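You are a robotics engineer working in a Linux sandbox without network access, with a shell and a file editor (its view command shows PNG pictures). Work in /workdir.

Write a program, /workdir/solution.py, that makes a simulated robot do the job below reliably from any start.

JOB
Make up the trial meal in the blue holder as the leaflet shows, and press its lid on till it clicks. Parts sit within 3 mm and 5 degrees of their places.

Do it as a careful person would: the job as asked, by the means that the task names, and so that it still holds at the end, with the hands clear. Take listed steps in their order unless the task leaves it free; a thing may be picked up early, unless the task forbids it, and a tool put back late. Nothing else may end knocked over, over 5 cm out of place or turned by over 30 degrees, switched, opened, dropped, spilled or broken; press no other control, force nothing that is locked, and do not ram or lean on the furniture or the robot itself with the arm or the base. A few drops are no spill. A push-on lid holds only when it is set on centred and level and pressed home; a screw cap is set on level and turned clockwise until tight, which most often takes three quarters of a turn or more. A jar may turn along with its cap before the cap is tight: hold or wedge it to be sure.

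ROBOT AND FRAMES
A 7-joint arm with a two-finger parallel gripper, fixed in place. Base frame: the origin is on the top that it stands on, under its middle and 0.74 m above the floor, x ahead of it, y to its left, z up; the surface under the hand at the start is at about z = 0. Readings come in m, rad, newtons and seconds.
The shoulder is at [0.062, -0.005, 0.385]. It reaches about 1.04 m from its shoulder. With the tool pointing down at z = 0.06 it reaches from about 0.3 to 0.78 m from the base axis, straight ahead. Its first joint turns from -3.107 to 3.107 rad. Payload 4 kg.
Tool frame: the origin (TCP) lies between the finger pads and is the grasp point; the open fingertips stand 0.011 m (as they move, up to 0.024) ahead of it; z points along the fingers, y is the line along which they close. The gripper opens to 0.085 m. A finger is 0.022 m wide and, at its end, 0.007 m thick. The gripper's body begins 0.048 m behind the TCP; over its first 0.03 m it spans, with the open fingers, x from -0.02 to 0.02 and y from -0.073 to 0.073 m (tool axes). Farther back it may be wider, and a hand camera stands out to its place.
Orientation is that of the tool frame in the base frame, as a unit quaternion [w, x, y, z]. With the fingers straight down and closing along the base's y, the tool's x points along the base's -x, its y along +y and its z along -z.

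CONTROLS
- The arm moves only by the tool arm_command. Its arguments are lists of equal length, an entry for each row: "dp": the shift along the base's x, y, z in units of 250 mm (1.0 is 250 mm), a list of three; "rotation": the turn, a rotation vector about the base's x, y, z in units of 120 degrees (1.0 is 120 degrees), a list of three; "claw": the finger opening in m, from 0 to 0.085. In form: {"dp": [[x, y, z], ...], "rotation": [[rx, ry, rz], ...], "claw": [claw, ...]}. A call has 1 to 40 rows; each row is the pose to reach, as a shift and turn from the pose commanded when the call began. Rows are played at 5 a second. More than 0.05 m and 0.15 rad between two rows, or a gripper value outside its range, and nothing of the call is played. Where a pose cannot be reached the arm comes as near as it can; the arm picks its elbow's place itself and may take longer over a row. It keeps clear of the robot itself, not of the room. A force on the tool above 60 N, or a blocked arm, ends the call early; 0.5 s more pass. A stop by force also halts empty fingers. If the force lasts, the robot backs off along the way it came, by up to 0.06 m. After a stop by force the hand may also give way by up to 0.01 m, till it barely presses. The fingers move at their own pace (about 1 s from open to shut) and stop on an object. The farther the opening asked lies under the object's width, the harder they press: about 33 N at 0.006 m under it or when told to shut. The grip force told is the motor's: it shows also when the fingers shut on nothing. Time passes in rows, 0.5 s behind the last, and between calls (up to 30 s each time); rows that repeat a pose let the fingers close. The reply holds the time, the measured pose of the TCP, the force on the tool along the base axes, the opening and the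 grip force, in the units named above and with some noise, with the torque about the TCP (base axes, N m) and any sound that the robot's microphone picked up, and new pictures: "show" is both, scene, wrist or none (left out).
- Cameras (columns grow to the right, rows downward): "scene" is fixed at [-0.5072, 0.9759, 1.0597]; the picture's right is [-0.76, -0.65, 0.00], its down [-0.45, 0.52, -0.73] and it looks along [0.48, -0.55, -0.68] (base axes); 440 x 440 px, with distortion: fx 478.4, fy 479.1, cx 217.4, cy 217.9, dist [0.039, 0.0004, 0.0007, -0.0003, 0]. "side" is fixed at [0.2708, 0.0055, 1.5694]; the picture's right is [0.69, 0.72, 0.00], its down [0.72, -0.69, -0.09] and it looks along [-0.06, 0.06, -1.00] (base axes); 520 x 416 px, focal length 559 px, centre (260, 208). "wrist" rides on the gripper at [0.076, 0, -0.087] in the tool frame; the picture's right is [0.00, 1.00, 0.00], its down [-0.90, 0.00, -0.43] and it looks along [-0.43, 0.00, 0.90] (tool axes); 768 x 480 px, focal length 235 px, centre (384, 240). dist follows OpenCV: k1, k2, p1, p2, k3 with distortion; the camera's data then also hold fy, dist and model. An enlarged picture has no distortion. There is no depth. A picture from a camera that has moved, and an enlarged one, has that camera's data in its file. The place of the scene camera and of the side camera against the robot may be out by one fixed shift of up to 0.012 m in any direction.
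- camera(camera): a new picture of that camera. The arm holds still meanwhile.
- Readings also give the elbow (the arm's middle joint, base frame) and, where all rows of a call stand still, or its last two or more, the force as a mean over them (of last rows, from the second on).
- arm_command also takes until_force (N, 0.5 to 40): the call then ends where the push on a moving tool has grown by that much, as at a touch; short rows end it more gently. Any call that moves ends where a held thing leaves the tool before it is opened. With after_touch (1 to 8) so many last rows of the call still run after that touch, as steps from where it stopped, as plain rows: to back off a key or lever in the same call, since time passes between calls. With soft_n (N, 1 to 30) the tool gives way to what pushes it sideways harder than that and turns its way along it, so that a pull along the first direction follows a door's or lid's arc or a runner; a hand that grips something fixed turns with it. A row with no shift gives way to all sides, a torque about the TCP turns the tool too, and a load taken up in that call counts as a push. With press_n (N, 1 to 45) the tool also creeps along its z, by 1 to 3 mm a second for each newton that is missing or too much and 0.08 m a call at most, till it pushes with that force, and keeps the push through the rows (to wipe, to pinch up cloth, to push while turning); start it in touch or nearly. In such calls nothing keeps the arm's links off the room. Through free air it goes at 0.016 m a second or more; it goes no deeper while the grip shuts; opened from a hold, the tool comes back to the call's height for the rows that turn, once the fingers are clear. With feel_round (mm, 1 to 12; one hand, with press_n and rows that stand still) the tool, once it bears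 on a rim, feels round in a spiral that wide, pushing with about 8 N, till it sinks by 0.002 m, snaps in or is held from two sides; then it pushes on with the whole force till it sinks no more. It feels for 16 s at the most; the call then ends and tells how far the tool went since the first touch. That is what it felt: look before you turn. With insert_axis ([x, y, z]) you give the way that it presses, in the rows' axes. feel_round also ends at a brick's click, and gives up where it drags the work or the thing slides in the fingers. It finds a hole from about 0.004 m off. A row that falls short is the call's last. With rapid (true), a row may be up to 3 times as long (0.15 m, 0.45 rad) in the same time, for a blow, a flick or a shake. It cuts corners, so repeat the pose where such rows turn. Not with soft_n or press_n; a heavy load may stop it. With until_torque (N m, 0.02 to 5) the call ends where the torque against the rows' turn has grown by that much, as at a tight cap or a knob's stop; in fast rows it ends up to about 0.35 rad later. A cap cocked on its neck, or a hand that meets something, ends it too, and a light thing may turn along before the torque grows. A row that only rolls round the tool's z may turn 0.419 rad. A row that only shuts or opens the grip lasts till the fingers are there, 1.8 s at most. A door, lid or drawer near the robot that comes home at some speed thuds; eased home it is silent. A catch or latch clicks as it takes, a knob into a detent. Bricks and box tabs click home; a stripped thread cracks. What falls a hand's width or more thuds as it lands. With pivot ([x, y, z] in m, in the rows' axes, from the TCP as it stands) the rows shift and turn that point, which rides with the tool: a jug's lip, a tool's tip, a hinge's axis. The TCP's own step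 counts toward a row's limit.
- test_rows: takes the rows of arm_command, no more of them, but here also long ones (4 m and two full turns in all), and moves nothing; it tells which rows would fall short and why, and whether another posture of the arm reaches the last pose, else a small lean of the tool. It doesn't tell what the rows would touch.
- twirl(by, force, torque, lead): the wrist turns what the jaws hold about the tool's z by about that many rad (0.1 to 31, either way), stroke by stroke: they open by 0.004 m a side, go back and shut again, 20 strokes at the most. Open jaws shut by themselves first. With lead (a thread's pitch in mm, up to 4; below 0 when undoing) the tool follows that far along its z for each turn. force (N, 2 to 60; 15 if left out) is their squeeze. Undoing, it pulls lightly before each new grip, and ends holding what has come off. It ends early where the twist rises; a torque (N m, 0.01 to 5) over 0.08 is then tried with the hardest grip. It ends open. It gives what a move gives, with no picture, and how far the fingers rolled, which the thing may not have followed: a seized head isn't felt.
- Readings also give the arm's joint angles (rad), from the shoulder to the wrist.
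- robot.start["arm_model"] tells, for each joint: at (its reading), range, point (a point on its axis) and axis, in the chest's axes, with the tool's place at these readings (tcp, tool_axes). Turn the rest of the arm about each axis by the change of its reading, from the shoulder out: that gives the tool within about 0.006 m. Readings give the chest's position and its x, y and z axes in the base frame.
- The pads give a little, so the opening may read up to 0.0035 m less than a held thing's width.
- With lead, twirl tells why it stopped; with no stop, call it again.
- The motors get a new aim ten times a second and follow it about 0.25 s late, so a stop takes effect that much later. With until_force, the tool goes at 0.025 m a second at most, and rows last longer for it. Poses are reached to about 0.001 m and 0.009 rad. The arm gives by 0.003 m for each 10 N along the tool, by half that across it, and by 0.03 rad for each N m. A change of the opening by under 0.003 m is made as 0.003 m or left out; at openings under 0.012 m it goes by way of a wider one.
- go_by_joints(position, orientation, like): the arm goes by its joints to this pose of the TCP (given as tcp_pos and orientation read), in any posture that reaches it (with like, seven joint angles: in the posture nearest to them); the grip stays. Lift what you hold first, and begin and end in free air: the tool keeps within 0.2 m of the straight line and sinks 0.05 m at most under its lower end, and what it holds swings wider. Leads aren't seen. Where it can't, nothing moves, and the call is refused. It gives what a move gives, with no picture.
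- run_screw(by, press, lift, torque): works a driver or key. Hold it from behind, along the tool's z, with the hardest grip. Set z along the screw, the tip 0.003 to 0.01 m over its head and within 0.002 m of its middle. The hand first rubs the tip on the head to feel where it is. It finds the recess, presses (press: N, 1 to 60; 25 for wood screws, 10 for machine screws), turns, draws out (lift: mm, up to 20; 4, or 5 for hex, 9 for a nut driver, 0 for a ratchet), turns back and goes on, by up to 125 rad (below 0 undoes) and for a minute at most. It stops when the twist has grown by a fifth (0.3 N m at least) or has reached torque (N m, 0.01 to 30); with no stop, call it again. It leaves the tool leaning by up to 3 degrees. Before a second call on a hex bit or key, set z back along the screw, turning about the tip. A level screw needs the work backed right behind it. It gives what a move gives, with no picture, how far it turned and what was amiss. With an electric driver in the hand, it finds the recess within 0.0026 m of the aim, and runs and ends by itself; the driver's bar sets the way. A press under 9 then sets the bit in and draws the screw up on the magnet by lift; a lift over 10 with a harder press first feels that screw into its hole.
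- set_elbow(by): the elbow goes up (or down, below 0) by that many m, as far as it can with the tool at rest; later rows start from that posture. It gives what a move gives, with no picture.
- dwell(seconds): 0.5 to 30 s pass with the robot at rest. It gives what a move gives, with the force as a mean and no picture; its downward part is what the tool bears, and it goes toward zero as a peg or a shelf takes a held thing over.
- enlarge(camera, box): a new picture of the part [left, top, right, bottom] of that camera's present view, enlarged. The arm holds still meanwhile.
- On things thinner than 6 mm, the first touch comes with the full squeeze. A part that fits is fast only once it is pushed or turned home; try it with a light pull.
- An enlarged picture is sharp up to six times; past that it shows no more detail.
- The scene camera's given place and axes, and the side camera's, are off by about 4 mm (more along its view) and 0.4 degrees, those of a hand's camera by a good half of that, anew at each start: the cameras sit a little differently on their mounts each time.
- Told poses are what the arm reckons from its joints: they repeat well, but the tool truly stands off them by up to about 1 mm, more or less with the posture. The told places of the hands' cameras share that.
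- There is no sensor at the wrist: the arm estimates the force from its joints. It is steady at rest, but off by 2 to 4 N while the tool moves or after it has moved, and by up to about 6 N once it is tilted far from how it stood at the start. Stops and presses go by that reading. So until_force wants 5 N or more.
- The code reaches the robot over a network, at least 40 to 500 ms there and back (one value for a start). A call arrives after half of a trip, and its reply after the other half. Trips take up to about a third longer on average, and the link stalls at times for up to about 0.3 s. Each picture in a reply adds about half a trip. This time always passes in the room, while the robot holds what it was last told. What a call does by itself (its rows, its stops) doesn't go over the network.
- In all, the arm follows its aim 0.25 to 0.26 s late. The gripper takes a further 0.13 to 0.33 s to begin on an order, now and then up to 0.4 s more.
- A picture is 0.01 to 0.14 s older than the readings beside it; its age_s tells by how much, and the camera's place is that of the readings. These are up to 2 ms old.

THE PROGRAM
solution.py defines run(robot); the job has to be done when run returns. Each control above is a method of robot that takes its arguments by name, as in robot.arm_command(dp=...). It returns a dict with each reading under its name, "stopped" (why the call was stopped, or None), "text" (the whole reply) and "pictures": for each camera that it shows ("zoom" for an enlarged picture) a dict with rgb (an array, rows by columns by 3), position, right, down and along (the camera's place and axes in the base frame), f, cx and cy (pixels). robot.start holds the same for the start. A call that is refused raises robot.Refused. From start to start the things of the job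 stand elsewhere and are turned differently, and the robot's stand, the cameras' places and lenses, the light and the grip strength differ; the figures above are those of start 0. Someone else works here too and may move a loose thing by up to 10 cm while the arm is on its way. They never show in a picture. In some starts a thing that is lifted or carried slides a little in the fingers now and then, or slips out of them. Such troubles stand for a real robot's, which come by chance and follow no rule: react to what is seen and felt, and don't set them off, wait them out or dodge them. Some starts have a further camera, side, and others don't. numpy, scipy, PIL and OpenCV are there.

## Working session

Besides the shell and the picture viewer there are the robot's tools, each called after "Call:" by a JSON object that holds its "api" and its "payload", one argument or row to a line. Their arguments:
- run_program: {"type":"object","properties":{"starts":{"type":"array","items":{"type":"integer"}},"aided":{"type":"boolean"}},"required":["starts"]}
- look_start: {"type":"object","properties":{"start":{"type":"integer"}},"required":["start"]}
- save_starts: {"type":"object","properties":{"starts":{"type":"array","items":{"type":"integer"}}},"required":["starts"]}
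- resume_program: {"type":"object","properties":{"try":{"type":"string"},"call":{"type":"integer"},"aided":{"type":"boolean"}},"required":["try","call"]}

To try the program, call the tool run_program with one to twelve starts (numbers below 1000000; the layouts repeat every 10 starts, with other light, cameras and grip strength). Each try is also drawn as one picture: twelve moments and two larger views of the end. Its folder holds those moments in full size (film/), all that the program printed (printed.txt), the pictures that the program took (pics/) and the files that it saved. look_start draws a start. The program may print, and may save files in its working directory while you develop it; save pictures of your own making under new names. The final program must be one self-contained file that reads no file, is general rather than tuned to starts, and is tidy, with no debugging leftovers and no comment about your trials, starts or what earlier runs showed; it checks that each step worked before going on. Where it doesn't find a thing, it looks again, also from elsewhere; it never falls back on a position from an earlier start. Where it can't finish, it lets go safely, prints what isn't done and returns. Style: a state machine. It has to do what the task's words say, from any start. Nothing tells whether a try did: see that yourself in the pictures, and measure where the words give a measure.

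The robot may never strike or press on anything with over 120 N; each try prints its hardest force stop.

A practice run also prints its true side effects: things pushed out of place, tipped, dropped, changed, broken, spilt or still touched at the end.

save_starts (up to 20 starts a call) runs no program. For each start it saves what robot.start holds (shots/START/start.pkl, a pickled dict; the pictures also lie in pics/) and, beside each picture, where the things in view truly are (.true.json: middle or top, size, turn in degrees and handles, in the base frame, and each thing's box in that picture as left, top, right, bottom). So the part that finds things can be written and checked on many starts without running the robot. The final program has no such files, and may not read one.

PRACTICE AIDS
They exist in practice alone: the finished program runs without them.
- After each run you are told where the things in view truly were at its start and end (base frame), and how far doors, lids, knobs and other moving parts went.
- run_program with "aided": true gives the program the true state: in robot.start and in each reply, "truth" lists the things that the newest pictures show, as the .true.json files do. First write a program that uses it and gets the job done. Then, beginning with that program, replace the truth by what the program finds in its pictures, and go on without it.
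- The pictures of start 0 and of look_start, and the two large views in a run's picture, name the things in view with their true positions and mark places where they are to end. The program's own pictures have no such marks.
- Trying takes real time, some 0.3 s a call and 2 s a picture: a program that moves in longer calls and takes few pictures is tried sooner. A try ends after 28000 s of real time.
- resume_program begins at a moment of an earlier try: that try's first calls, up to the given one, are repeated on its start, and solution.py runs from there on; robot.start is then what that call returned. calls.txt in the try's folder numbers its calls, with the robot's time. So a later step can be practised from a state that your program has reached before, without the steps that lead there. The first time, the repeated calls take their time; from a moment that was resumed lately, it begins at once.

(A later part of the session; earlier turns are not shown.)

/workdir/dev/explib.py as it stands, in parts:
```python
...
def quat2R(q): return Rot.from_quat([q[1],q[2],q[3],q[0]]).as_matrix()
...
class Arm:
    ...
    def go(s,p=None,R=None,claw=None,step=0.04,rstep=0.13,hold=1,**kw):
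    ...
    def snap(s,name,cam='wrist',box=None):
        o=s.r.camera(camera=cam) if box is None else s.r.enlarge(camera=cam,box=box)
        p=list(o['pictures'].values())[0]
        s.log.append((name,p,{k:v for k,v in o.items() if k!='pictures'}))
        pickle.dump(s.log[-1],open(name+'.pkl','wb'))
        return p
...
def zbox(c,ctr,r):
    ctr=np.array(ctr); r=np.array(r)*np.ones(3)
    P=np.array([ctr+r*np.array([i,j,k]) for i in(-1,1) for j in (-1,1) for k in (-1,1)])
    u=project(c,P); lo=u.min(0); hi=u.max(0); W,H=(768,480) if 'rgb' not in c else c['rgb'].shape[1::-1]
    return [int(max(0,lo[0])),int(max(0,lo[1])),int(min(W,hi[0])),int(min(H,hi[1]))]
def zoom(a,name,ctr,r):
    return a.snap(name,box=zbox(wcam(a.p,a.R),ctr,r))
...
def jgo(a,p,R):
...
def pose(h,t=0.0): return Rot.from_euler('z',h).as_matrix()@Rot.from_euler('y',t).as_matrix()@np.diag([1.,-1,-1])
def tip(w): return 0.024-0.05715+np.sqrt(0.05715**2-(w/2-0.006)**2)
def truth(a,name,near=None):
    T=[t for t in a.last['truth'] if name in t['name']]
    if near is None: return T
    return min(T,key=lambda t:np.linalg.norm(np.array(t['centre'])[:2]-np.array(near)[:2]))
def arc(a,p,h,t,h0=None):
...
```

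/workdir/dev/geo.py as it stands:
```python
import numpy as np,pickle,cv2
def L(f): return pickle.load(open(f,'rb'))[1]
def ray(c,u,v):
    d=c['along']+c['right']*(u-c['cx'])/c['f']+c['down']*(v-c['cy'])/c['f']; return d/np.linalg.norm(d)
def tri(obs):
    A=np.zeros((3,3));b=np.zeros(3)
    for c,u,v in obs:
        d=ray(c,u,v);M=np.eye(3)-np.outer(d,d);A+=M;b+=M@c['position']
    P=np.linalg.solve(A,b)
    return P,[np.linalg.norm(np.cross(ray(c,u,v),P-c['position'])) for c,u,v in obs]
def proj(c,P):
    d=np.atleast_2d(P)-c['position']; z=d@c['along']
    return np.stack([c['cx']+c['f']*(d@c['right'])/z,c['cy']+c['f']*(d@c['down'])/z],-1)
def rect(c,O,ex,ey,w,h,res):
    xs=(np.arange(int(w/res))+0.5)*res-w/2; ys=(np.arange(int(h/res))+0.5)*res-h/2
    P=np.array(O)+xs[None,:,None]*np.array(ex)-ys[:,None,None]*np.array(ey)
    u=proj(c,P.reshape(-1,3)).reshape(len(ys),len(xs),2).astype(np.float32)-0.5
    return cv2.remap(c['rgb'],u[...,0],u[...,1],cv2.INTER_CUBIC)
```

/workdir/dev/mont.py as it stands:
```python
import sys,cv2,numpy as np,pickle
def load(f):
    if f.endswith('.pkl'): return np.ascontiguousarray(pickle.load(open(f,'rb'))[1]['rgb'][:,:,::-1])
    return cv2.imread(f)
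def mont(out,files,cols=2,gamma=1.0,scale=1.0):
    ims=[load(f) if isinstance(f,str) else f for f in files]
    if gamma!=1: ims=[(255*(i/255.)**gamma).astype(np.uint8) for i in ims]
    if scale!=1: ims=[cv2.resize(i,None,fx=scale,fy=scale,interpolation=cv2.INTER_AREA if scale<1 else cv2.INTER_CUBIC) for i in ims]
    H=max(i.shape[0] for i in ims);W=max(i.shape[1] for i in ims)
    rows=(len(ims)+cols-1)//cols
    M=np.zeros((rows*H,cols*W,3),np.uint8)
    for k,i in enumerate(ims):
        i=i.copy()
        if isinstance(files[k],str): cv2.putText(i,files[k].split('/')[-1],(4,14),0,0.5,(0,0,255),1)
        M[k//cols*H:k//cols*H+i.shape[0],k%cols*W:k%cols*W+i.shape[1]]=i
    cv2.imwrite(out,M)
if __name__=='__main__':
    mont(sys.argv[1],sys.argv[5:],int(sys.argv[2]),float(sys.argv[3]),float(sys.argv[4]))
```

View /workdir/v/a.png

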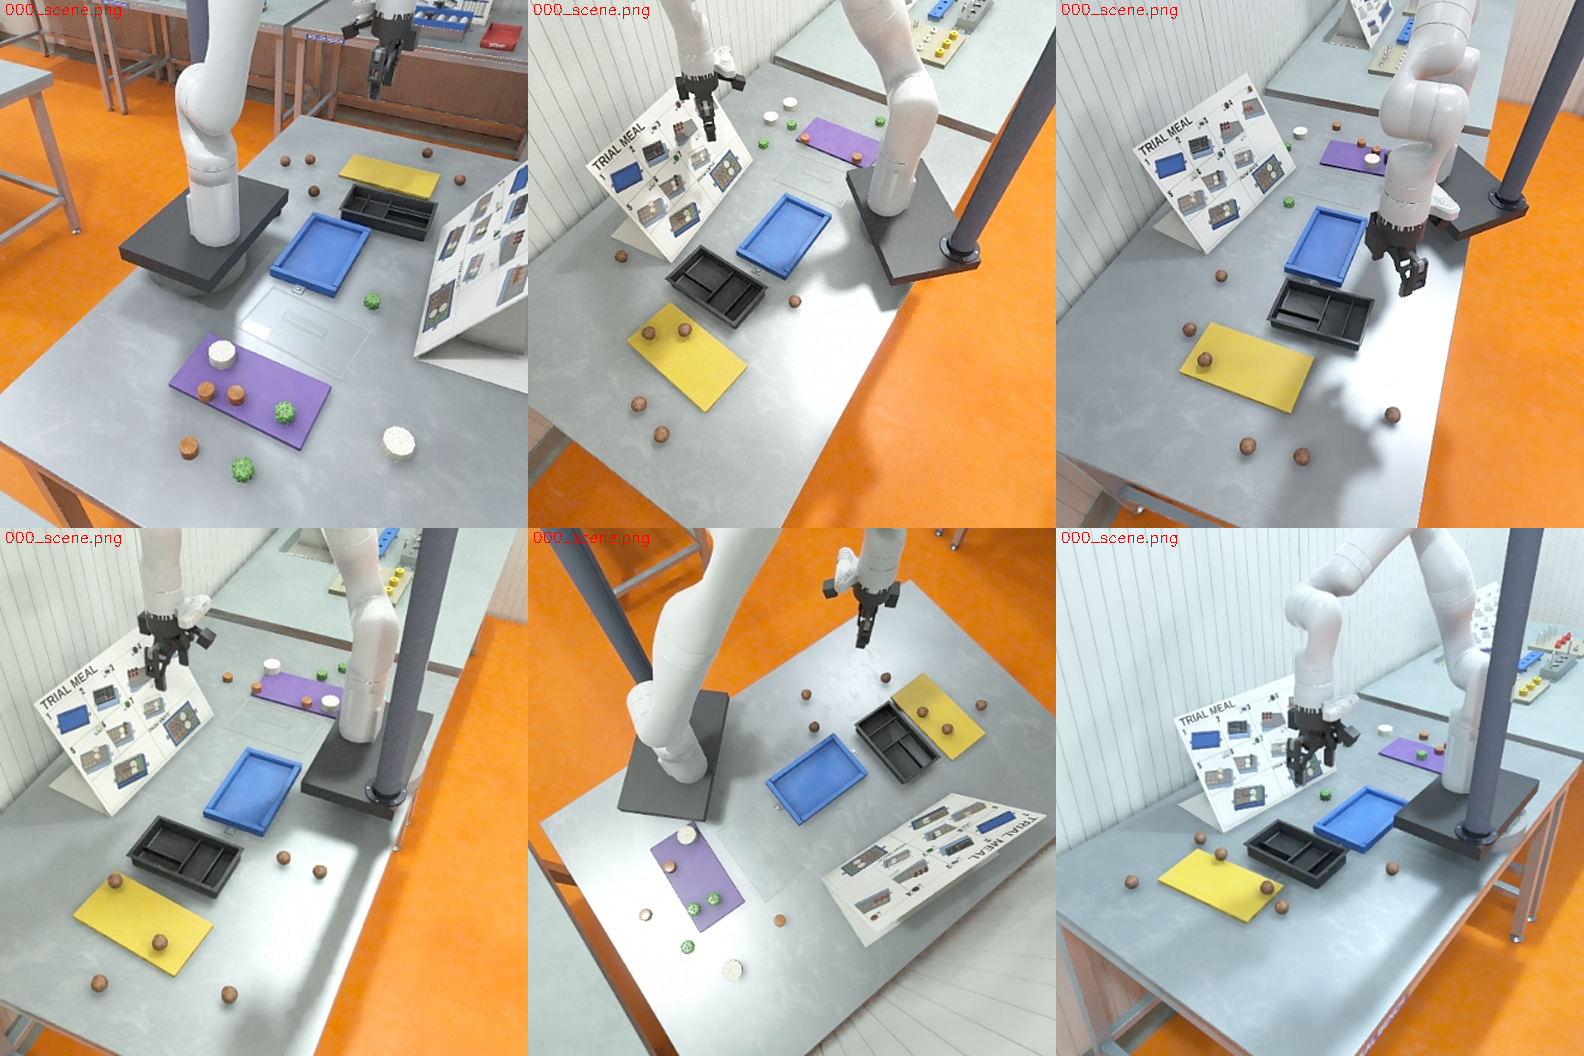

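```bash
cd /workdir; python3 - <<'E'
import sys,re; sys.path.insert(0,'dev')
from geo import *
from explib import *
np.set_printoptions(precision=2,suppress=True)
A=np.array([[0,1,0],[-0.9027,0,-0.4302],[-0.4302,0,0.9027]])
for s in range(20,26):
    lines=[l for l in open(f'runs/010_start{s}/printed.txt') if l.startswith('at')]
    idx=[1,2,3,7,8,9,10,11,12]; names=['holder0','holder1','holder2','lid0','lid1','lid2','tray0','tray1','tray2']
    rows=[];rhs=[];D=[]
    for i,n in zip(idx,names):
        m=re.match(r'at \[(.*?)\] err mm \[(.*?)\]',lines[i]); p=np.array(m[1].split(),float)+np.array(m[2].split(),float)/1000
        c=L(f'runs/010_start{s}/{n}.pkl'); C=np.array([c['right'],c['down'],c['along']]); R=C.T@A
        d=c['position']-p; rows.append(np.c_[R[:2,:2],np.eye(2)]); rhs.append(d[:2]-R[:2,2]*-0.087); D.append(d[2]-R[2,0]*0.076)
    M=np.vstack(rows); b=np.concatenate(rhs); x=np.linalg.lstsq(M,b,rcond=None)[0]
    print(s,x*1000,'rms',np.std(M@x-b)*1000,'z',np.mean(D)*1000,np.std(D)*1000)
print(c.keys(),c['position'],c['right'])
for s in range(6):
    st=pickle.load(open(f'shots/{s}/start.pkl','rb')); c=st['pictures']['wrist']; C=np.array([c['right'],c['down'],c['along']]); R=C.T@A
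    print(R.T@(c['position']-st['tcp_pos'])*1000, np.degrees(Rot.from_matrix(R.T@quat2R(st['orientation'])).as_rotvec()),c['f'],c['cx'],c['cy'])
E
python3 dev/mont.py v/a.png 2 0.8 1 runs/010_start20/fing30.pkl runs/010_start20/fing0.pkl runs/010_start25/fing30.pkl runs/010_start25/fing0.pkl
```

```text
20 [75.66  0.07  0.5  -0.64] rms 0.11719714124167527 z 87.0965343511111 0.12484087302992557
21 [75.66  0.    0.42  1.03] rms 0.12948263222576684 z 87.03454052888887 0.2097186609958286
22 [75.69  0.12  0.73  0.44] rms 0.18196107017219934 z 86.94915527999999 0.1130432234342558
23 [75.73 -0.01  1.06 -0.77] rms 0.1516524080205626 z 86.98976566222221 0.15746484337182737
24 [75.68  0.09 -0.67  0.84] rms 0.12173296333540766 z 86.95103292444443 0.18936498335393379
25 [75.65 -0.15  0.6   1.43] rms 0.08834078027317858 z 86.96796510222221 0.08849403205787681
dict_keys(['position', 'right', 'down', 'along', 'f', 'cx', 'cy', 'age_s', 'rgb']) [0.53 0.17 0.29] [-0.88 -0.48  0.  ]
[ 76.3   -0.73 -86.9 ] [ 0.05 -0.    0.02] 235.2 384.0 240.0
[ 76.69  -0.03 -87.02] [-0.01  0.01  0.14] 235.2 384.0 240.0
[ 75.01  -0.4  -86.98] [ 0.07 -0.01 -0.08] 235.2 384.0 240.0
[ 74.99   0.6  -87.2 ] [ 0.04  0.01 -0.05] 235.2 384.0 240.0
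[ 75.99   1.21 -87.01] [ 0.    0.01 -0.07] 235.2 384.0 240.0
[ 75.08  -0.85 -87.03] [-0.07  0.02 -0.03] 235.2 384.0 240.0
```

View /workdir/v/a.png

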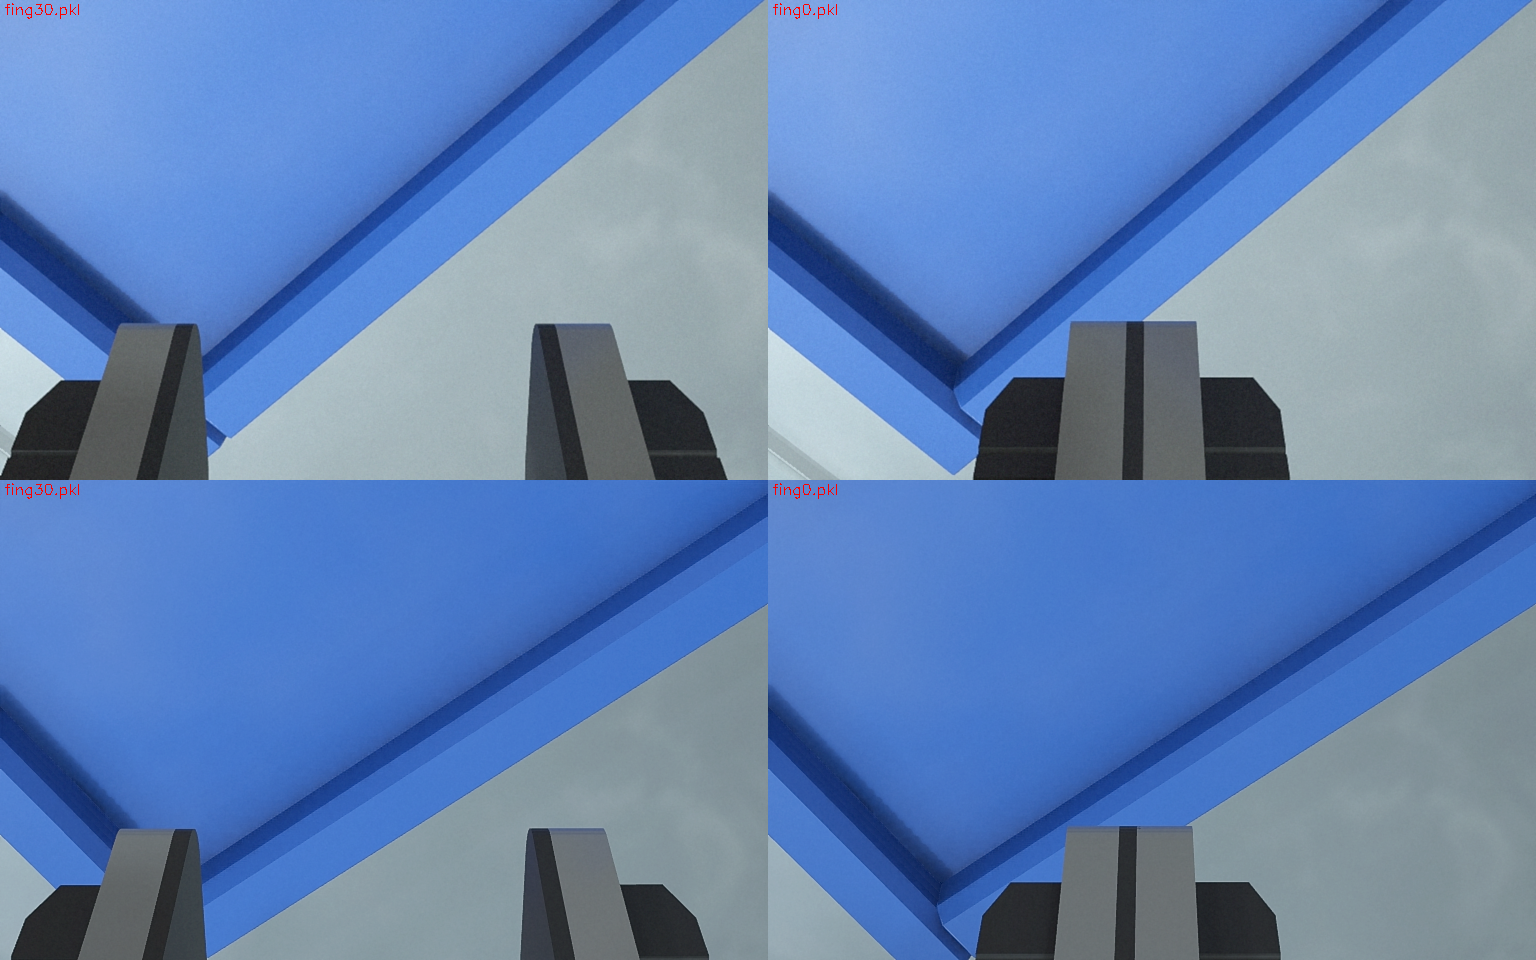

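```bash
cd /workdir; cat > dev/p0.py <<'E'
import sys,re,pickle,json; sys.path.insert(0,'dev')
import numpy as np,cv2
from scipy.spatial.transform import Rotation
from scipy.optimize import least_squares
from scipy.ndimage import gaussian_filter1d
from geo import L
np.set_printoptions(precision=2,suppress=True,linewidth=200)
CAMERA_AXES=np.array([[0,1,0],[-0.9027,0,-0.4302],[-0.4302,0,0.9027]]); CAMERA_AT=np.array([0.0757,0,-0.087])
def turn(a): c,s=np.cos(a),np.sin(a); return np.array([[c,-s,0],[s,c,0],[0,0,1.]])
class View:
    def __init__(s,p,shift=0,e=np.zeros(6)):
        s.rgb=p['rgb']; s.f=p['f']; s.c=np.array([p['cx'],p['cy']])
        s.A0=Rotation.from_matrix(np.array([p['right'],p['down'],p['along']])).as_matrix(); s.P0=np.array(p['position'])-shift
        s.R=s.A0.T@CAMERA_AXES; s.tcp=s.P0-s.R@CAMERA_AT; s.remount(e)
    def remount(s,e): s.axes=Rotation.from_rotvec(e[3:]).as_matrix()@s.A0; s.place=s.P0+e[:3]@s.A0
    def pixels(s,P): d=(P-s.place)@s.axes.T; return s.c+s.f*d[...,:2]/d[...,2:]
    def rays(s,px): d=(px-s.c)/s.f; return np.concatenate([d,np.ones_like(d[...,:1])],-1)@s.axes
    def onz(s,px,z): d=s.rays(px); return s.place+d*((z-s.place[2])/d[...,2])[...,None]
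    def sample(s,im,P):
        u=(s.pixels(P)-0.5).astype(np.float32); sh=u.shape[:-1]; u=u.reshape(-1,sh[-1],2)
        o=cv2.remap(im,u[...,0],u[...,1],cv2.INTER_LINEAR,borderMode=cv2.BORDER_CONSTANT,borderValue=(np.nan,)*3); return o.reshape(sh+im.shape[2:])
def edges(v,sig,pose,profile,reach):
    # profile rows: half length, half width, z
    x,y,a=pose[:3]; T=turn(a); c=np.array([x,y,0]); out=[]
    cam=(v.place-c)@T; prof=np.array(profile)
    for ax in (0,1):
        for sg in (-1,1):
            k=np.argmax((prof[:,ax]-sg*cam[ax])/(cam[2]-prof[:,2])); h=prof[k,ax]; z=prof[k,2]; l=prof[k,1-ax]-0.012
            t=np.linspace(-l,l,int(l/0.004)); s=np.linspace(-reach,reach,61)
            P=np.zeros((len(t),5,61,3)); P[...,ax]=sg*(h+s); P[...,1-ax]=t[:,None,None]+np.linspace(-0.003,0.003,5)[:,None]; P[...,2]=z
            W=P@T.T+c; g=-np.gradient(v.sample(sig,W).mean(1),axis=1); g=gaussian_filter1d(g,max(1,0.0003/(s[1]-s[0])),axis=1)
            ok=np.isfinite(g).all(1); g=np.nan_to_num(g); i=np.clip(g.argmax(1),1,59); n=np.arange(len(t))
            a0,a1,a2=g[n,i-1],g[n,i],g[n,i+1]; f=np.clip(0.5*(a0-a2)/np.minimum(a0-2*a1+a2,-1e-9),-1,1)
            Q=W[n,2,i]+f[:,None]*(W[n,2,i+1]-W[n,2,i]); ok&=a1>0.25*np.median(a1)
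            out.append((v.pixels(Q[ok]),ax,sg,k,z))
    return out
def resid(v,E,pose,profile):
    T=turn(pose[2]); c=np.array([pose[0],pose[1],0]); r=[]
    for px,ax,sg,k,z in E: r.append(sg*((v.onz(px,profile[k][2])-c)@T)[:,ax]-profile[k][ax])
    return np.concatenate(r)
def blue(v): f=v.rgb.astype(np.float32); return f[...,2]-0.5*(f[...,0]+f[...,1])
def dark(v): return -np.log(v.rgb.max(2).astype(np.float32)+20)
def shift_of(s):
    lines=[l for l in open(f'runs/010_start{s}/printed.txt') if l.startswith('at')]; D=[]
    for i,n in zip([1,2,3,7,8,9,10,11,12],['holder0','holder1','holder2','lid0','lid1','lid2','tray0','tray1','tray2']):
        m=re.match(r'at \[(.*?)\] err mm \[(.*?)\]',lines[i]); p=np.array(m[1].split(),float)+np.array(m[2].split(),float)/1000
        D.append(View(L(f'runs/010_start{s}/{n}.pkl')).tcp-p)
    return np.mean(D,0)
def truth_of(s):
    T={}
    import glob
    for f in glob.glob(f'shots/{s%10}/pics/*.true.json'):
        for t in json.load(open(f))['things']: T[(t['name'],tuple(t['centre']))]=t
    return list(T.values())
def fingers(p):
    g=p['rgb'].astype(np.float32); b=g[...,2]
    top=np.gradient(cv2.GaussianBlur(b,(0,0),1),axis=0)[:,340:420].mean(1); r=np.argmin(top[280:400])+280
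    d=np.gradient(cv2.GaussianBlur(b,(0,0),1),axis=1)[r+15:r+40].mean(0)
    l=np.argmin(d[250:340])+250; rr=np.argmax(d[400:480])+400
    return np.array([(l+rr)/2+0.5,r+0.5]),rr-l
E
cat > dev/c1.py <<'E'
from p0 import *
out={}
for s in range(20,30):
    sh=shift_of(s); V=[View(L(f'runs/010_start{s}/holder{k}.pkl'),sh) for k in range(3)]
    h=[l for l in open(f'runs/010_start{s}/printed.txt') if l.startswith('holder')][0].split()
    x,y,w,hh,an=map(float,h[1:]); pose=np.array([x,y,np.radians(an+(0 if w>hh else 90))])
    q=np.r_[pose,np.zeros(6),0,0,0]
    prof=lambda q:[(0.118+q[9],0.074+q[10],0.023+q[11]),(0.118+q[9],0.074+q[10],0.0)]
    for reach in (0.02,0.008,0.003,0.002):
        E=[edges(v,blue(v),q[:3],prof(q),reach) for v in V]
        def fun(q):
            for v in V: v.remount(q[3:9])
            return np.r_[np.concatenate([resid(v,e,q,prof(q)) for v,e in zip(V,E)])/0.0005,q[3:6]/0.0025,q[6:9]/0.005,q[9:11]/0.001,q[11]/0.00001]
        r=least_squares(fun,q,loss='cauchy' if reach<0.01 else 'soft_l1',x_scale=0.001); q=r.x; fun(q)
    res=r.fun[:-9]*0.5
    p=L(f'runs/010_start{s}/fing0.pkl'); v=View(p,sh,q[3:9]); px,wd=fingers(p); d=v.rays(px)@v.R; c=(v.place-v.tcp)@v.R; F=c+d*(0.024-c[2])/d[2]
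    print(s,q[:2]*1000,np.degrees(q[2]).round(2),'mount',q[3:6]*1000,np.degrees(q[6:9]),'dims',q[9:]*1000,'mad',np.median(abs(res)).round(2),'finger',F*1000,px,wd)
    out[s]=(sh,q)
pickle.dump(out,open('dev/cal.pkl','wb'))
E
python3 dev/c1.py
```

```text
20 [240.02 200.18] 89.94 mount [ 1.45 -0.7  -1.5 ] [ 0.1  -0.07 -0.01] dims [-0.39 -0.21 -0.  ] mad 0.08 finger [ 8.84 -0.1  24.  ] [365.5 321.5] 130
21 [311.29 -28.23] 45.04 mount [ 0.04 -0.79 -2.51] [ 0.33  0.02 -0.01] dims [-0.47 -0.31 -0.  ] mad 0.06 finger [ 9.08 -0.01 24.  ] [384.  313.5] 131
22 [240.36 200.07] 90.16 mount [ 0.11  0.91 -3.87] [ 0.23  0.06 -0.03] dims [-0.54 -0.32 -0.  ] mad 0.11 finger [ 8.72  0.34 24.  ] [388.  299.5] 127
23 [240.78 200.83] 90.31 mount [ 2.78 -1.12 -4.41] [ 0.39 -0.05  0.02] dims [-0.41 -0.24 -0.  ] mad 0.12 finger [ 9.28  0.26 24.  ] [356.  311.5] 129
24 [239.35 150.09] 90.22 mount [-2.18  1.72  0.53] [-0.1   0.08  0.01] dims [-0.16 -0.05  0.  ] mad 0.14 finger [ 8.67 -0.31 24.  ] [406.5 303.5] 134
25 [381.42  42.04] 44.93 mount [ 1.94 -1.43 -3.35] [-0.12 -0.07 -0.02] dims [-0.19 -0.15  0.  ] mad 0.07 finger [ 7.34 -0.07 24.  ] [361.  346.5] 129
26 [381.16  42.53] 44.97 mount [-0.25  1.91  0.49] [ 0.06 -0.19 -0.05] dims [ 0.04 -0.02  0.  ] mad 0.13 finger [ 7.51 -0.52 24.  ] [376.5 308.5] 134
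27 [311.04 -27.68] 45.13 mount [-0.57  1.66  0.15] [ 0.18 -0.03 -0.01] dims [-0.03 -0.03  0.  ] mad 0.1 finger [ 8.1  -0.45 24.  ] [384.5 302.5] 134
28 [239.87 150.55] 89.91 mount [ 3.36  0.73 -3.02] [ 0.23 -0.06 -0.  ] dims [-0.94 -0.47 -0.  ] mad 0.12 finger [ 9.23  2.15 24.  ] [369.5 297.5] 74
29 [381.2   42.62] 45.18 mount [-1.58 -0.36 -1.  ] [ 0.17 -0.2  -0.09] dims [-0.42 -0.26 -0.  ] mad 0.07 finger [ 8.4  -0.24 24.  ] [394.  320.5] 131
```

```bash
cd /workdir; cat dev/explib.py > solution.py; cat >> solution.py <<'E'
import sys
def run(robot):
    sys.stdout=open('log.txt','w',buffering=1)
    a=Arm(robot); pi=np.pi
    T0=robot.start['truth']
    tr=[t for t in T0 if 'tray' in t['name']][0]; O=np.array(tr['centre'])*[1,1,0]; y=np.radians(tr['yaw']); eu=np.array([np.cos(y),np.sin(y),0]); ev=np.cross([0,0,1],eu)
    H=np.array([0.24,0.15 if O[1]<0.4 else 0.2,0]); hu=np.array([0,-1.,0]); hv=np.array([1.,0,0]); t=np.radians(9)
    tail=lambda o:o['text'].split('chest axes')[1][55:]
    jgo(a,[0.3,0.4,0.16],pose(0.9)); a.go(claw=0.04)
    sc=robot.start['pictures']['scene']; hd=np.arctan2(sc['along'][1],sc['along'][0])
    for k,h in enumerate((hd+pi/2,hd+pi)):
        arc(a,[0.25,0.45,0.16],h,0); a.snap(f'hand{k}','scene',zbox(sc,a.p+[0,0,0.1],[0.1,0.1,0.13])); print('HAND',a.p,h)
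    for p,tt,h in (([0.079,0.238,0.034],5,1.49),([0.079,0.238,0.034],15,1.49),([0.072,-0.16,0.047],16,-1.5),([0.072,-0.16,0.047],22,-1.5),([-0.097,-0.152,0.035],8,-2.37),([-0.097,-0.152,0.035],18,-2.37),([0.204,0.07,0.07],18,0.45),([0.204,0.232,0.07],0,1.0),([0.815,0.319,0.034],-15,0.4),([0.815,0.319,0.034],-22,0.4)):
        az=np.arctan2(p[1],p[0]-0.06); az0=np.arctan2(a.p[1],a.p[0]-0.06); rows=[(np.array([0.06+0.3*np.cos(z),0.3*np.sin(z),0.15]),pose(z)) for z in np.linspace(az0,az,5)]+[(np.array(p)+[0,0,0.05],pose(h,np.radians(tt))),(np.array(p),pose(h,np.radians(tt)))]
        try:
            o=robot.test_rows(dp=[((q-a.p)/0.25).tolist() for q,_ in rows],rotation=[(Rot.from_matrix(R@a.R.T).as_rotvec()/np.radians(120)).tolist() for _,R in rows],claw=[0.045]*len(rows)); print('TEST',p,tt,{k:v for k,v in o.items() if k!='truth'})
        except robot.Refused as e: print('TEST refused',e)
    h=y+pi/2; R=pose(h,t); a.claw=0.03
    g=O+eu*0.003+ev*0.003+[0,0,0.010]-R[:,2]*tip(0.004)
    arc(a,g+[0,0,0.08],h,t); a.go(g,step=0.02); a.go(claw=0.0,hold=2); a.snap('tgrip')
    a.go(g+[0,0,0.045],step=0.015); a.snap('tlift'); print('TRAY',truth(a,'tray'))
    R=pose(0,t); g=H+hu*0.003+hv*0.003+[0,0,0.018]-R[:,2]*tip(0.004)
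    arc(a,g+[0,0,0.037],0,t); a.snap('thover'); print('TRAY',truth(a,'tray'))
    a.go(g+[0,0,0.02],step=0.01); o=a.go(g-[0,0,0.004],step=0.004,until_force=6); print('want',g,'TRAY',truth(a,'tray'))
    a.go(claw=0.02,hold=2); a.go(a.p+[0,0,0.08],step=0.02); print('TRAY',truth(a,'tray'))
    a.claw=0.085; p=np.array([0.252,0.15 if O[1]<0.4 else 0.2,0.2])
    for k,h in enumerate((-pi/2,0,pi/2)):
        arc(a,p,h,0); a.go(hold=1); zoom(a,f'seated{k}',H+[0,0,0.03],[0.08,0.125,0.02])
    ld=truth(a,'lid')[0]; C=np.array(ld['centre'])*[1,1,0]; h=np.radians(ld['yaw']); R=pose(h,t); a.claw=0.04
    g=C+[0,0,0.012]-R[:,2]*tip(0.022)
    arc(a,g+[0,0,0.06],h,t); a.snap('lhover',box=[144,0,624,300]); a.go(g,step=0.015); a.go(claw=0.0,hold=2); a.snap('lgrip',box=[144,0,624,300]); print('LID',truth(a,'lid'))
    a.go(g+[0,0,0.06],step=0.015); a.snap('llift',box=[144,0,624,300]); print('LID',truth(a,'lid'))
    R=pose(pi/2,t); g=H+[0,0,0.012]-R[:,2]*tip(0.022)
    arc(a,g+[0,0,0.06],pi/2,t); a.snap('lover',box=[144,0,624,300]); print('LID',truth(a,'lid'))
    print('zero at',g)
    for F in (6,8,8,8,10):
        o=a.go(a.p-[0,0,0.03],step=0.003,until_force=F); print('PRESS',F,o['tcp_pos'],o['wrist_force'],o['stopped'],tail(o),list(o.keys()),truth(a,'lid'),truth(a,'tray'))
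        if 'click' in o['text']: break
    a.snap('lon',box=[144,0,624,300])
    o=a.go(a.p+[0,0,0.012],step=0.003); print('PULL',o['wrist_force'],truth(a,'lid'),truth(a,'tray'))
    o=a.go(a.p-[0,0,0.02],step=0.003,until_force=6)
    a.go(claw=0.04,hold=2); a.go(a.p+[0,0,0.08],step=0.02); a.claw=0.085
    for k,h in enumerate((pi/2,0)):
        arc(a,p,h,0); a.go(hold=1); zoom(a,f'closed{k}',H+[0,0,0.03],[0.08,0.125,0.02])
    sys.stdout=sys.__stdout__
E
```

```text
(no output)
```

Call:
{"api": "run_program", "payload": {
  "starts": [8],
  "aided": true
}}

```text
start 8: the program ran to its end; ended at 103 s after 63 calls; force stops 0; side effects: none; picture: runs/011_start8/film.png
truly, at the start (base frame, m): four-part tray middle [0.28, 0.376, 0.019], turned -179.0 degrees; frozen meatball middle [0.506, 0.662, 0.015], turned -156.0 degrees; frozen meatball middle [0.503, 0.465, 0.015], turned -142.0 degrees; frozen meatball middle [0.411, 0.486, 0.025], turned -13.0 degrees; frozen meatball middle [0.251, 0.509, 0.025], turned 50.0 degrees; frozen meatball middle [0.076, 0.288, 0.015], turned -37.0 degrees; frozen meatball middle [0.193, 0.528, 0.015], turned -118.0 degrees; gravy pellet middle [0.342, -0.349, 0.01], turned 150.0 degrees; gravy pellet middle [0.248, -0.335, 0.01], turned -173.0 degrees; gravy pellet middle [0.249, -0.27, 0.02], turned -14.0 degrees; rice portion middle [0.458, -0.302, 0.012], turned -170.0 degrees; rice portion middle [0.114, -0.345, 0.012], turned -52.0 degrees; pea portion middle [0.275, -0.21, 0.021], turned 53.0 degrees; pea portion middle [0.509, -0.164, 0.011], turned 55.0 degrees; pea portion middle [0.382, 0.126, 0.011], turned -133.0 degrees; clear lid middle [0.29, -0.067, 0.013], turned -4.0 degrees
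truly, at the end (base frame, m): four-part tray middle [0.24, 0.151, 0.027], turned -90.0 degrees; frozen meatball middle [0.506, 0.662, 0.015], turned -156.0 degrees; frozen meatball middle [0.503, 0.465, 0.015], turned -142.0 degrees; frozen meatball middle [0.411, 0.486, 0.025], turned -13.0 degrees; frozen meatball middle [0.251, 0.509, 0.025], turned 50.0 degrees; frozen meatball middle [0.076, 0.288, 0.015], turned -37.0 degrees; frozen meatball middle [0.193, 0.528, 0.015], turned -118.0 degrees; gravy pellet middle [0.342, -0.349, 0.01], turned 150.0 degrees; gravy pellet middle [0.248, -0.335, 0.01], turned -173.0 degrees; gravy pellet middle [0.249, -0.27, 0.02], turned -14.0 degrees; rice portion middle [0.458, -0.302, 0.012], turned -170.0 degrees; rice portion middle [0.114, -0.345, 0.012], turned -52.0 degrees; pea portion middle [0.275, -0.21, 0.021], turned 53.0 degrees; pea portion middle [0.509, -0.164, 0.011], turned 55.0 degrees; pea portion middle [0.382, 0.126, 0.011], turned -133.0 degrees; clear lid middle [0.24, 0.151, 0.053], turned 90.0 degrees
```

```bash
cd /workdir; sed -e "s/'name': //g; s/'size': \[[^]]*\], //g; s/'box': \[[^]]*\]//g" runs/011_start8/log.txt | grep -v -E "^(tcp_pos|orientation|wrist_t|joint|elbow|chest|grip|mean)" | sed -e 's/ q \[[^]]*\]//; s/ rot \[[^]]*\]//' | cut -c1-520; python3 dev/mont.py v/a.png 3 0.7 0.68 $(for k in hand0 hand1 tgrip thover seated0 seated1 lhover lgrip llift lover lon closed0; do echo runs/011_start8/$k.pkl; done)
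```

```text
jgo [0.3  0.4  0.16] True [ 1.03  0.68  0.    1.77  0.    0.69 -0.13] [1.023, 0.682, -0.005, 1.765, 0.002, 0.696, -0.129] err [ 0.2 -0.1  0.1] [-0.05  0.1  -0.13] dt 7.1 None
at [0.3  0.4  0.16] err mm [ 0.3 -0.1  0. ] F [-1.4, -1.7, 0.1] w 0.04 0.1 t 9.1
arc [0.25 0.45 0.16] err mm [ 0.  -0.2  0. ] w 0.04 t 11.2
HAND [0.25 0.45 0.16] 0.40413452678249806
arc [0.25 0.45 0.16] err mm [ 0.1 -0.3  0. ] w 0.04 t 15.5
HAND [0.25 0.45 0.16] 1.9749308535773946
TEST [0.079, 0.238, 0.034] 5 {'stopped': None, 'text': 'every row is in reach', 'every row is in reach': '', 'pictures': {}}
TEST [0.079, 0.238, 0.034] 15 {'stopped': None, 'text': 'every row is in reach', 'every row is in reach': '', 'pictures': {}}
TEST [0.072, -0.16, 0.047] 16 {'stopped': None, 'text': 'would fall short: row 5, 6, 7 (row 5: joint 6, 7 at its end (1 is at the shoulder); short by 0.05 m and 1.396 rad; another posture of the arm reaches the last pose)', 'would fall short': 'row 5, 6, 7 (row 5: joint 6, 7 at its end (1 is at the shoulder); short by 0.05 m and 1.396 rad; another posture of the arm reaches the last pose)', 'pictures': {}}
TEST [0.072, -0.16, 0.047] 22 {'stopped': None, 'text': 'would fall short: row 5, 6, 7 (row 5: joint 6, 7 at its end (1 is at the shoulder); short by 0.05 m and 1.396 rad; another posture of the arm reaches the last pose)', 'would fall short': 'row 5, 6, 7 (row 5: joint 6, 7 at its end (1 is at the shoulder); short by 0.05 m and 1.396 rad; another posture of the arm reaches the last pose)', 'pictures': {}}
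TEST [-0.097, -0.152, 0.035] 8 {'stopped': None, 'text': 'would fall short: row 4, 5, 6, 7 (row 4: joint 6, 7 at its end (1 is at the shoulder); short by 0.064 m and 1.326 rad; another posture of the arm reaches the last pose)', 'would fall short': 'row 4, 5, 6, 7 (row 4: joint 6, 7 at its end (1 is at the shoulder); short by 0.064 m and 1.326 rad; another posture of the arm reaches the last pose)', 'pictures': {}}
TEST [-0.097, -0.152, 0.035] 18 {'stopped': None, 'text': 'would fall short: row 4, 5, 6, 7 (row 4: joint 6, 7 at its end (1 is at the shoulder); short by 0.064 m and 1.326 rad; another posture of the arm reaches the last pose)', 'would fall short': 'row 4, 5, 6, 7 (row 4: joint 6, 7 at its end (1 is at the shoulder); short by 0.064 m and 1.326 rad; another posture of the arm reaches the last pose)', 'pictures': {}}
TEST [0.204, 0.07, 0.07] 18 {'stopped': None, 'text': 'every row is in reach', 'every row is in reach': '', 'pictures': {}}
TEST [0.204, 0.232, 0.07] 0 {'stopped': None, 'text': 'every row is in reach', 'every row is in reach': '', 'pictures': {}}
TEST [0.815, 0.319, 0.034] -15 {'stopped': None, 'text': 'would fall short: row 7 (row 7: joint 4 at its end (1 is at the shoulder); short by 0.02 m and 0.0 rad; no clear posture reaches the last pose from here; it does with the tool turned by [0.105, -0.244, 0.0] rad about the base axes)', 'would fall short': 'row 7 (row 7: joint 4 at its end (1 is at the shoulder); short by 0.02 m and 0.0 rad; no clear posture reaches the last pose from here; it does with the tool turned by [0.105, -0.244, 0.0] rad about the base
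TEST [0.815, 0.319, 0.034] -22 {'stopped': None, 'text': 'every row is in reach', 'every row is in reach': '', 'pictures': {}}
arc [0.2771 0.3692 0.1136] err mm [ 0.1 -0.4  0.4] w 0.03 t 27.3
at [0.2771 0.3692 0.0336] err mm [-0.4 -0.5 -0.1] F [-2.3, -1.1, 1.2] w 0.03 0.1 t 29.1
at [0.2771 0.3692 0.0336] err mm [-0.4 -0.4  0.1] F [-2.4, -1.2, 1.2] w 0.0041 20.6 t 31.2
at [0.2771 0.3692 0.0786] err mm [-0.4 -0.1  0.2] F [-1.0, 0.4, -0.2] w 0.0041 21.7 t 33.3
TRAY [{'four-part tray', 'centre': [0.28, 0.376, 0.064], 'yaw': -179.0, 'tilt': 0, 'foot_top_z': [0.045, 0.083]}]
arc [0.2467 0.147  0.0786] err mm [-0.1  0.4  0. ] w 0.0041 t 37.4
TRAY [{'four-part tray', 'centre': [0.239, 0.15, 0.059], 'yaw': -90.0, 'tilt': 1, 'foot_top_z': [0.038, 0.079]}]
at [0.2467 0.147  0.0616] err mm [-0.3  0.4  0.3] F [-1.0, -1.3, 1.3] w 0.0041 21.8 t 39.2
STOP time_s: 41.4
wrist_force: [-2.1, -1.6, 1.9]
stopped in row 6: the force on the tool changed by as much as was asked; the commanded pose now lies on the row's line, as far along as the tool got
want [0.2467325  0.147      0.04156609] TRAY [{'four-part tray', 'centre': [0.24, 0.15, 0.027], 'yaw': -90.0, 'tilt': 0, 'foot_top_z': [0.008, 0.046]}]
at [0.247  0.1474 0.0469] err mm [-0.2  0.   0. ] F [-2.1, -1.7, 1.4] w 0.02 0.2 t 43.1
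at [0.247  0.1474 0.1269] err mm [ 0.  -0.7  0.1] F [-1.4, 0.5, 0.3] w 0.02 0.1 t 45.2
TRAY [{'four-part tray', 'centre': [0.239, 0.15, 0.027], 'yaw': -90.0, 'tilt': 0, 'foot_top_z': [0.008, 0.046]}]
arc [0.252 0.15  0.2  ] err mm [-0.2 -0.1 -0.7] w 0.0853 t 49.3
at [0.252 0.15  0.2  ] err mm [-0.2 -0.2 -0.8] F [-0.1, -0.9, -0.2] w 0.0853 0.0 t 50.5
arc [0.252 0.15  0.2  ] err mm [-0.4 -0.4 -0.3] w 0.0853 t 54.8
at [0.252 0.15  0.2  ] err mm [-0.4 -0.3 -0.3] F [-2.3, -1.6, -1.0] w 0.0853 0.1 t 56.0
arc [0.252 0.15  0.2  ] err mm [-0.2 -0.3 -0.5] w 0.0853 t 60.4
at [0.252 0.15  0.2  ] err mm [-0.2 -0.3 -0.4] F [-0.9, 0.2, -0.2] w 0.0853 0.2 t 61.6
arc [ 0.2937 -0.0673  0.0955] err mm [-0.1 -0.8 -0.3] w 0.04 t 66.1
at [ 0.2937 -0.0673  0.0355] err mm [-0.7 -0.2 -0.5] F [-1.9, 0.7, 1.5] w 0.04 0.1 t 68.4
at [ 0.2937 -0.0673  0.0355] err mm [-0.6 -0.3 -0.2] F [-1.1, -0.6, 1.4] w 0.022 24.7 t 70.4
LID [{'clear lid', 'centre': [0.291, -0.068, 0.013], 'yaw': -4.0, 'tilt': 0, 'foot_top_z': [0.0, 0.025]}]
at [ 0.2937 -0.0673  0.0955] err mm [-0.  -0.2 -0.2] F [-0.7, -0.3, -0.6] w 0.022 24.4 t 72.7
LID [{'clear lid', 'centre': [0.291, -0.067, 0.072], 'yaw': -4.0, 'tilt': 0, 'foot_top_z': [0.06, 0.085]}]
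arc [0.24   0.1537 0.0955] err mm [-0.9 -0.3  0.2] w 0.022 t 77.0
LID [{'clear lid', 'centre': [0.239, 0.151, 0.073], 'yaw': 90.0, 'tilt': 0, 'foot_top_z': [0.059, 0.086]}]
zero at [0.24       0.15372015 0.03548808]
STOP time_s: 80.2
wrist_force: [-1.2, 0.0, 0.7]
stopped in row 9: the force on the tool changed by as much as was asked; the commanded pose now lies on the row's line, as far along as the tool got
PRESS 6 [0.2397, 0.1528, 0.0757] [-1.2, 0.0, 0.7] stopped in row 9: the force on the tool changed by as much as was asked; the commanded pose now lies on the row's line, as far along as the tool got topped in row 9: the force on the tool changed by as much as was asked; the commanded pose now lies on the row's line, as far along as the tool got ['stopped', 'text', 'time_s', 'tcp_pos', 'orientation', 'wrist_force', 'wrist_torque', 'gripper_width', 'grip_force', 'joint angles', 'elbow', "joints allow a turn about the
STOP time_s: 81.5
wrist_force: [-1.5, -0.5, 0.5]
stopped in row 3: the force on the tool changed by as much as was asked; the commanded pose now lies on the row's line, as far along as the tool got
PRESS 8 [0.2397, 0.1529, 0.0757] [-1.5, -0.5, 0.5] stopped in row 3: the force on the tool changed by as much as was asked; the commanded pose now lies on the row's line, as far along as the tool got topped in row 3: the force on the tool changed by as much as was asked; the commanded pose now lies on the row's line, as far along as the tool got ['stopped', 'text', 'time_s', 'tcp_pos', 'orientation', 'wrist_force', 'wrist_torque', 'gripper_width', 'grip_force', 'joint angles', 'elbow', "joints allow a turn about th
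STOP time_s: 82.9
wrist_force: [-1.4, -0.1, 0.4]
stopped in row 3: the force on the tool changed by as much as was asked; the commanded pose now lies on the row's line, as far along as the tool got
PRESS 8 [0.2396, 0.1529, 0.0757] [-1.4, -0.1, 0.4] stopped in row 3: the force on the tool changed by as much as was asked; the commanded pose now lies on the row's line, as far along as the tool got topped in row 3: the force on the tool changed by as much as was asked; the commanded pose now lies on the row's line, as far along as the tool got ['stopped', 'text', 'time_s', 'tcp_pos', 'orientation', 'wrist_force', 'wrist_torque', 'gripper_width', 'grip_force', 'joint angles', 'elbow', "joints allow a turn about th
STOP time_s: 84.2
wrist_force: [-1.4, -1.2, 1.4]
stopped in row 3: the force on the tool changed by as much as was asked; the commanded pose now lies on the row's line, as far along as the tool got
PRESS 8 [0.2396, 0.1528, 0.0757] [-1.4, -1.2, 1.4] stopped in row 3: the force on the tool changed by as much as was asked; the commanded pose now lies on the row's line, as far along as the tool got topped in row 3: the force on the tool changed by as much as was asked; the commanded pose now lies on the row's line, as far along as the tool got ['stopped', 'text', 'time_s', 'tcp_pos', 'orientation', 'wrist_force', 'wrist_torque', 'gripper_width', 'grip_force', 'joint angles', 'elbow', "joints allow a turn about th
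STOP time_s: 85.6
wrist_force: [-1.2, -1.3, 2.1]
stopped in row 3: the force on the tool changed by as much as was asked; the commanded pose now lies on the row's line, as far along as the tool got
PRESS 10 [0.2396, 0.1528, 0.0757] [-1.2, -1.3, 2.1] stopped in row 3: the force on the tool changed by as much as was asked; the commanded pose now lies on the row's line, as far along as the tool got topped in row 3: the force on the tool changed by as much as was asked; the commanded pose now lies on the row's line, as far along as the tool got ['stopped', 'text', 'time_s', 'tcp_pos', 'orientation', 'wrist_force', 'wrist_torque', 'gripper_width', 'grip_force', 'joint angles', 'elbow', "joints allow a turn about t
at [0.2396 0.1528 0.0877] err mm [ 0.2  0.4 -1. ] F [-1.6, -0.7, -0.1] w 0.022 24.8 t 87.9
PULL [-1.6, -0.7, -0.1] [{'clear lid', 'centre': [0.24, 0.151, 0.064], 'yaw': 90.0, 'tilt': 0, 'foot_top_z': [0.051, 0.077]}] [{'four-part tray', 'centre': [0.24, 0.15, 0.027], 'yaw': -90.0, 'tilt': 0, 'foot_top_z': [0.008, 0.046]}]
STOP time_s: 90.0
wrist_force: [-1.8, -0.3, 1.9]
stopped in row 6: the force on the tool changed by as much as was asked; the commanded pose now lies on the row's line, as far along as the tool got
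at [0.2398 0.1535 0.0757] err mm [-0.1  0.  -0.1] F [-1.9, -0.5, 0.6] w 0.04 0.1 t 91.8
at [0.2398 0.1535 0.1557] err mm [-0.1 -0.6  0.1] F [-1.4, 1.0, -0.6] w 0.04 0.0 t 93.6
arc [0.252 0.15  0.2  ] err mm [-0.3 -0.5  0.3] w 0.0848 t 95.2
at [0.252 0.15  0.2  ] err mm [-0.3 -0.4  0.1] F [-2.2, -0.2, 0.2] w 0.0848 0.1 t 96.4
arc [0.252 0.15  0.2  ] err mm [ 0.  -0.2  0. ] w 0.0848 t 100.8
at [0.252 0.15  0.2  ] err mm [ 0.1 -0.2  0. ] F [-1.8, -1.2, 1.1] w 0.0848 0.0 t 102.0
```

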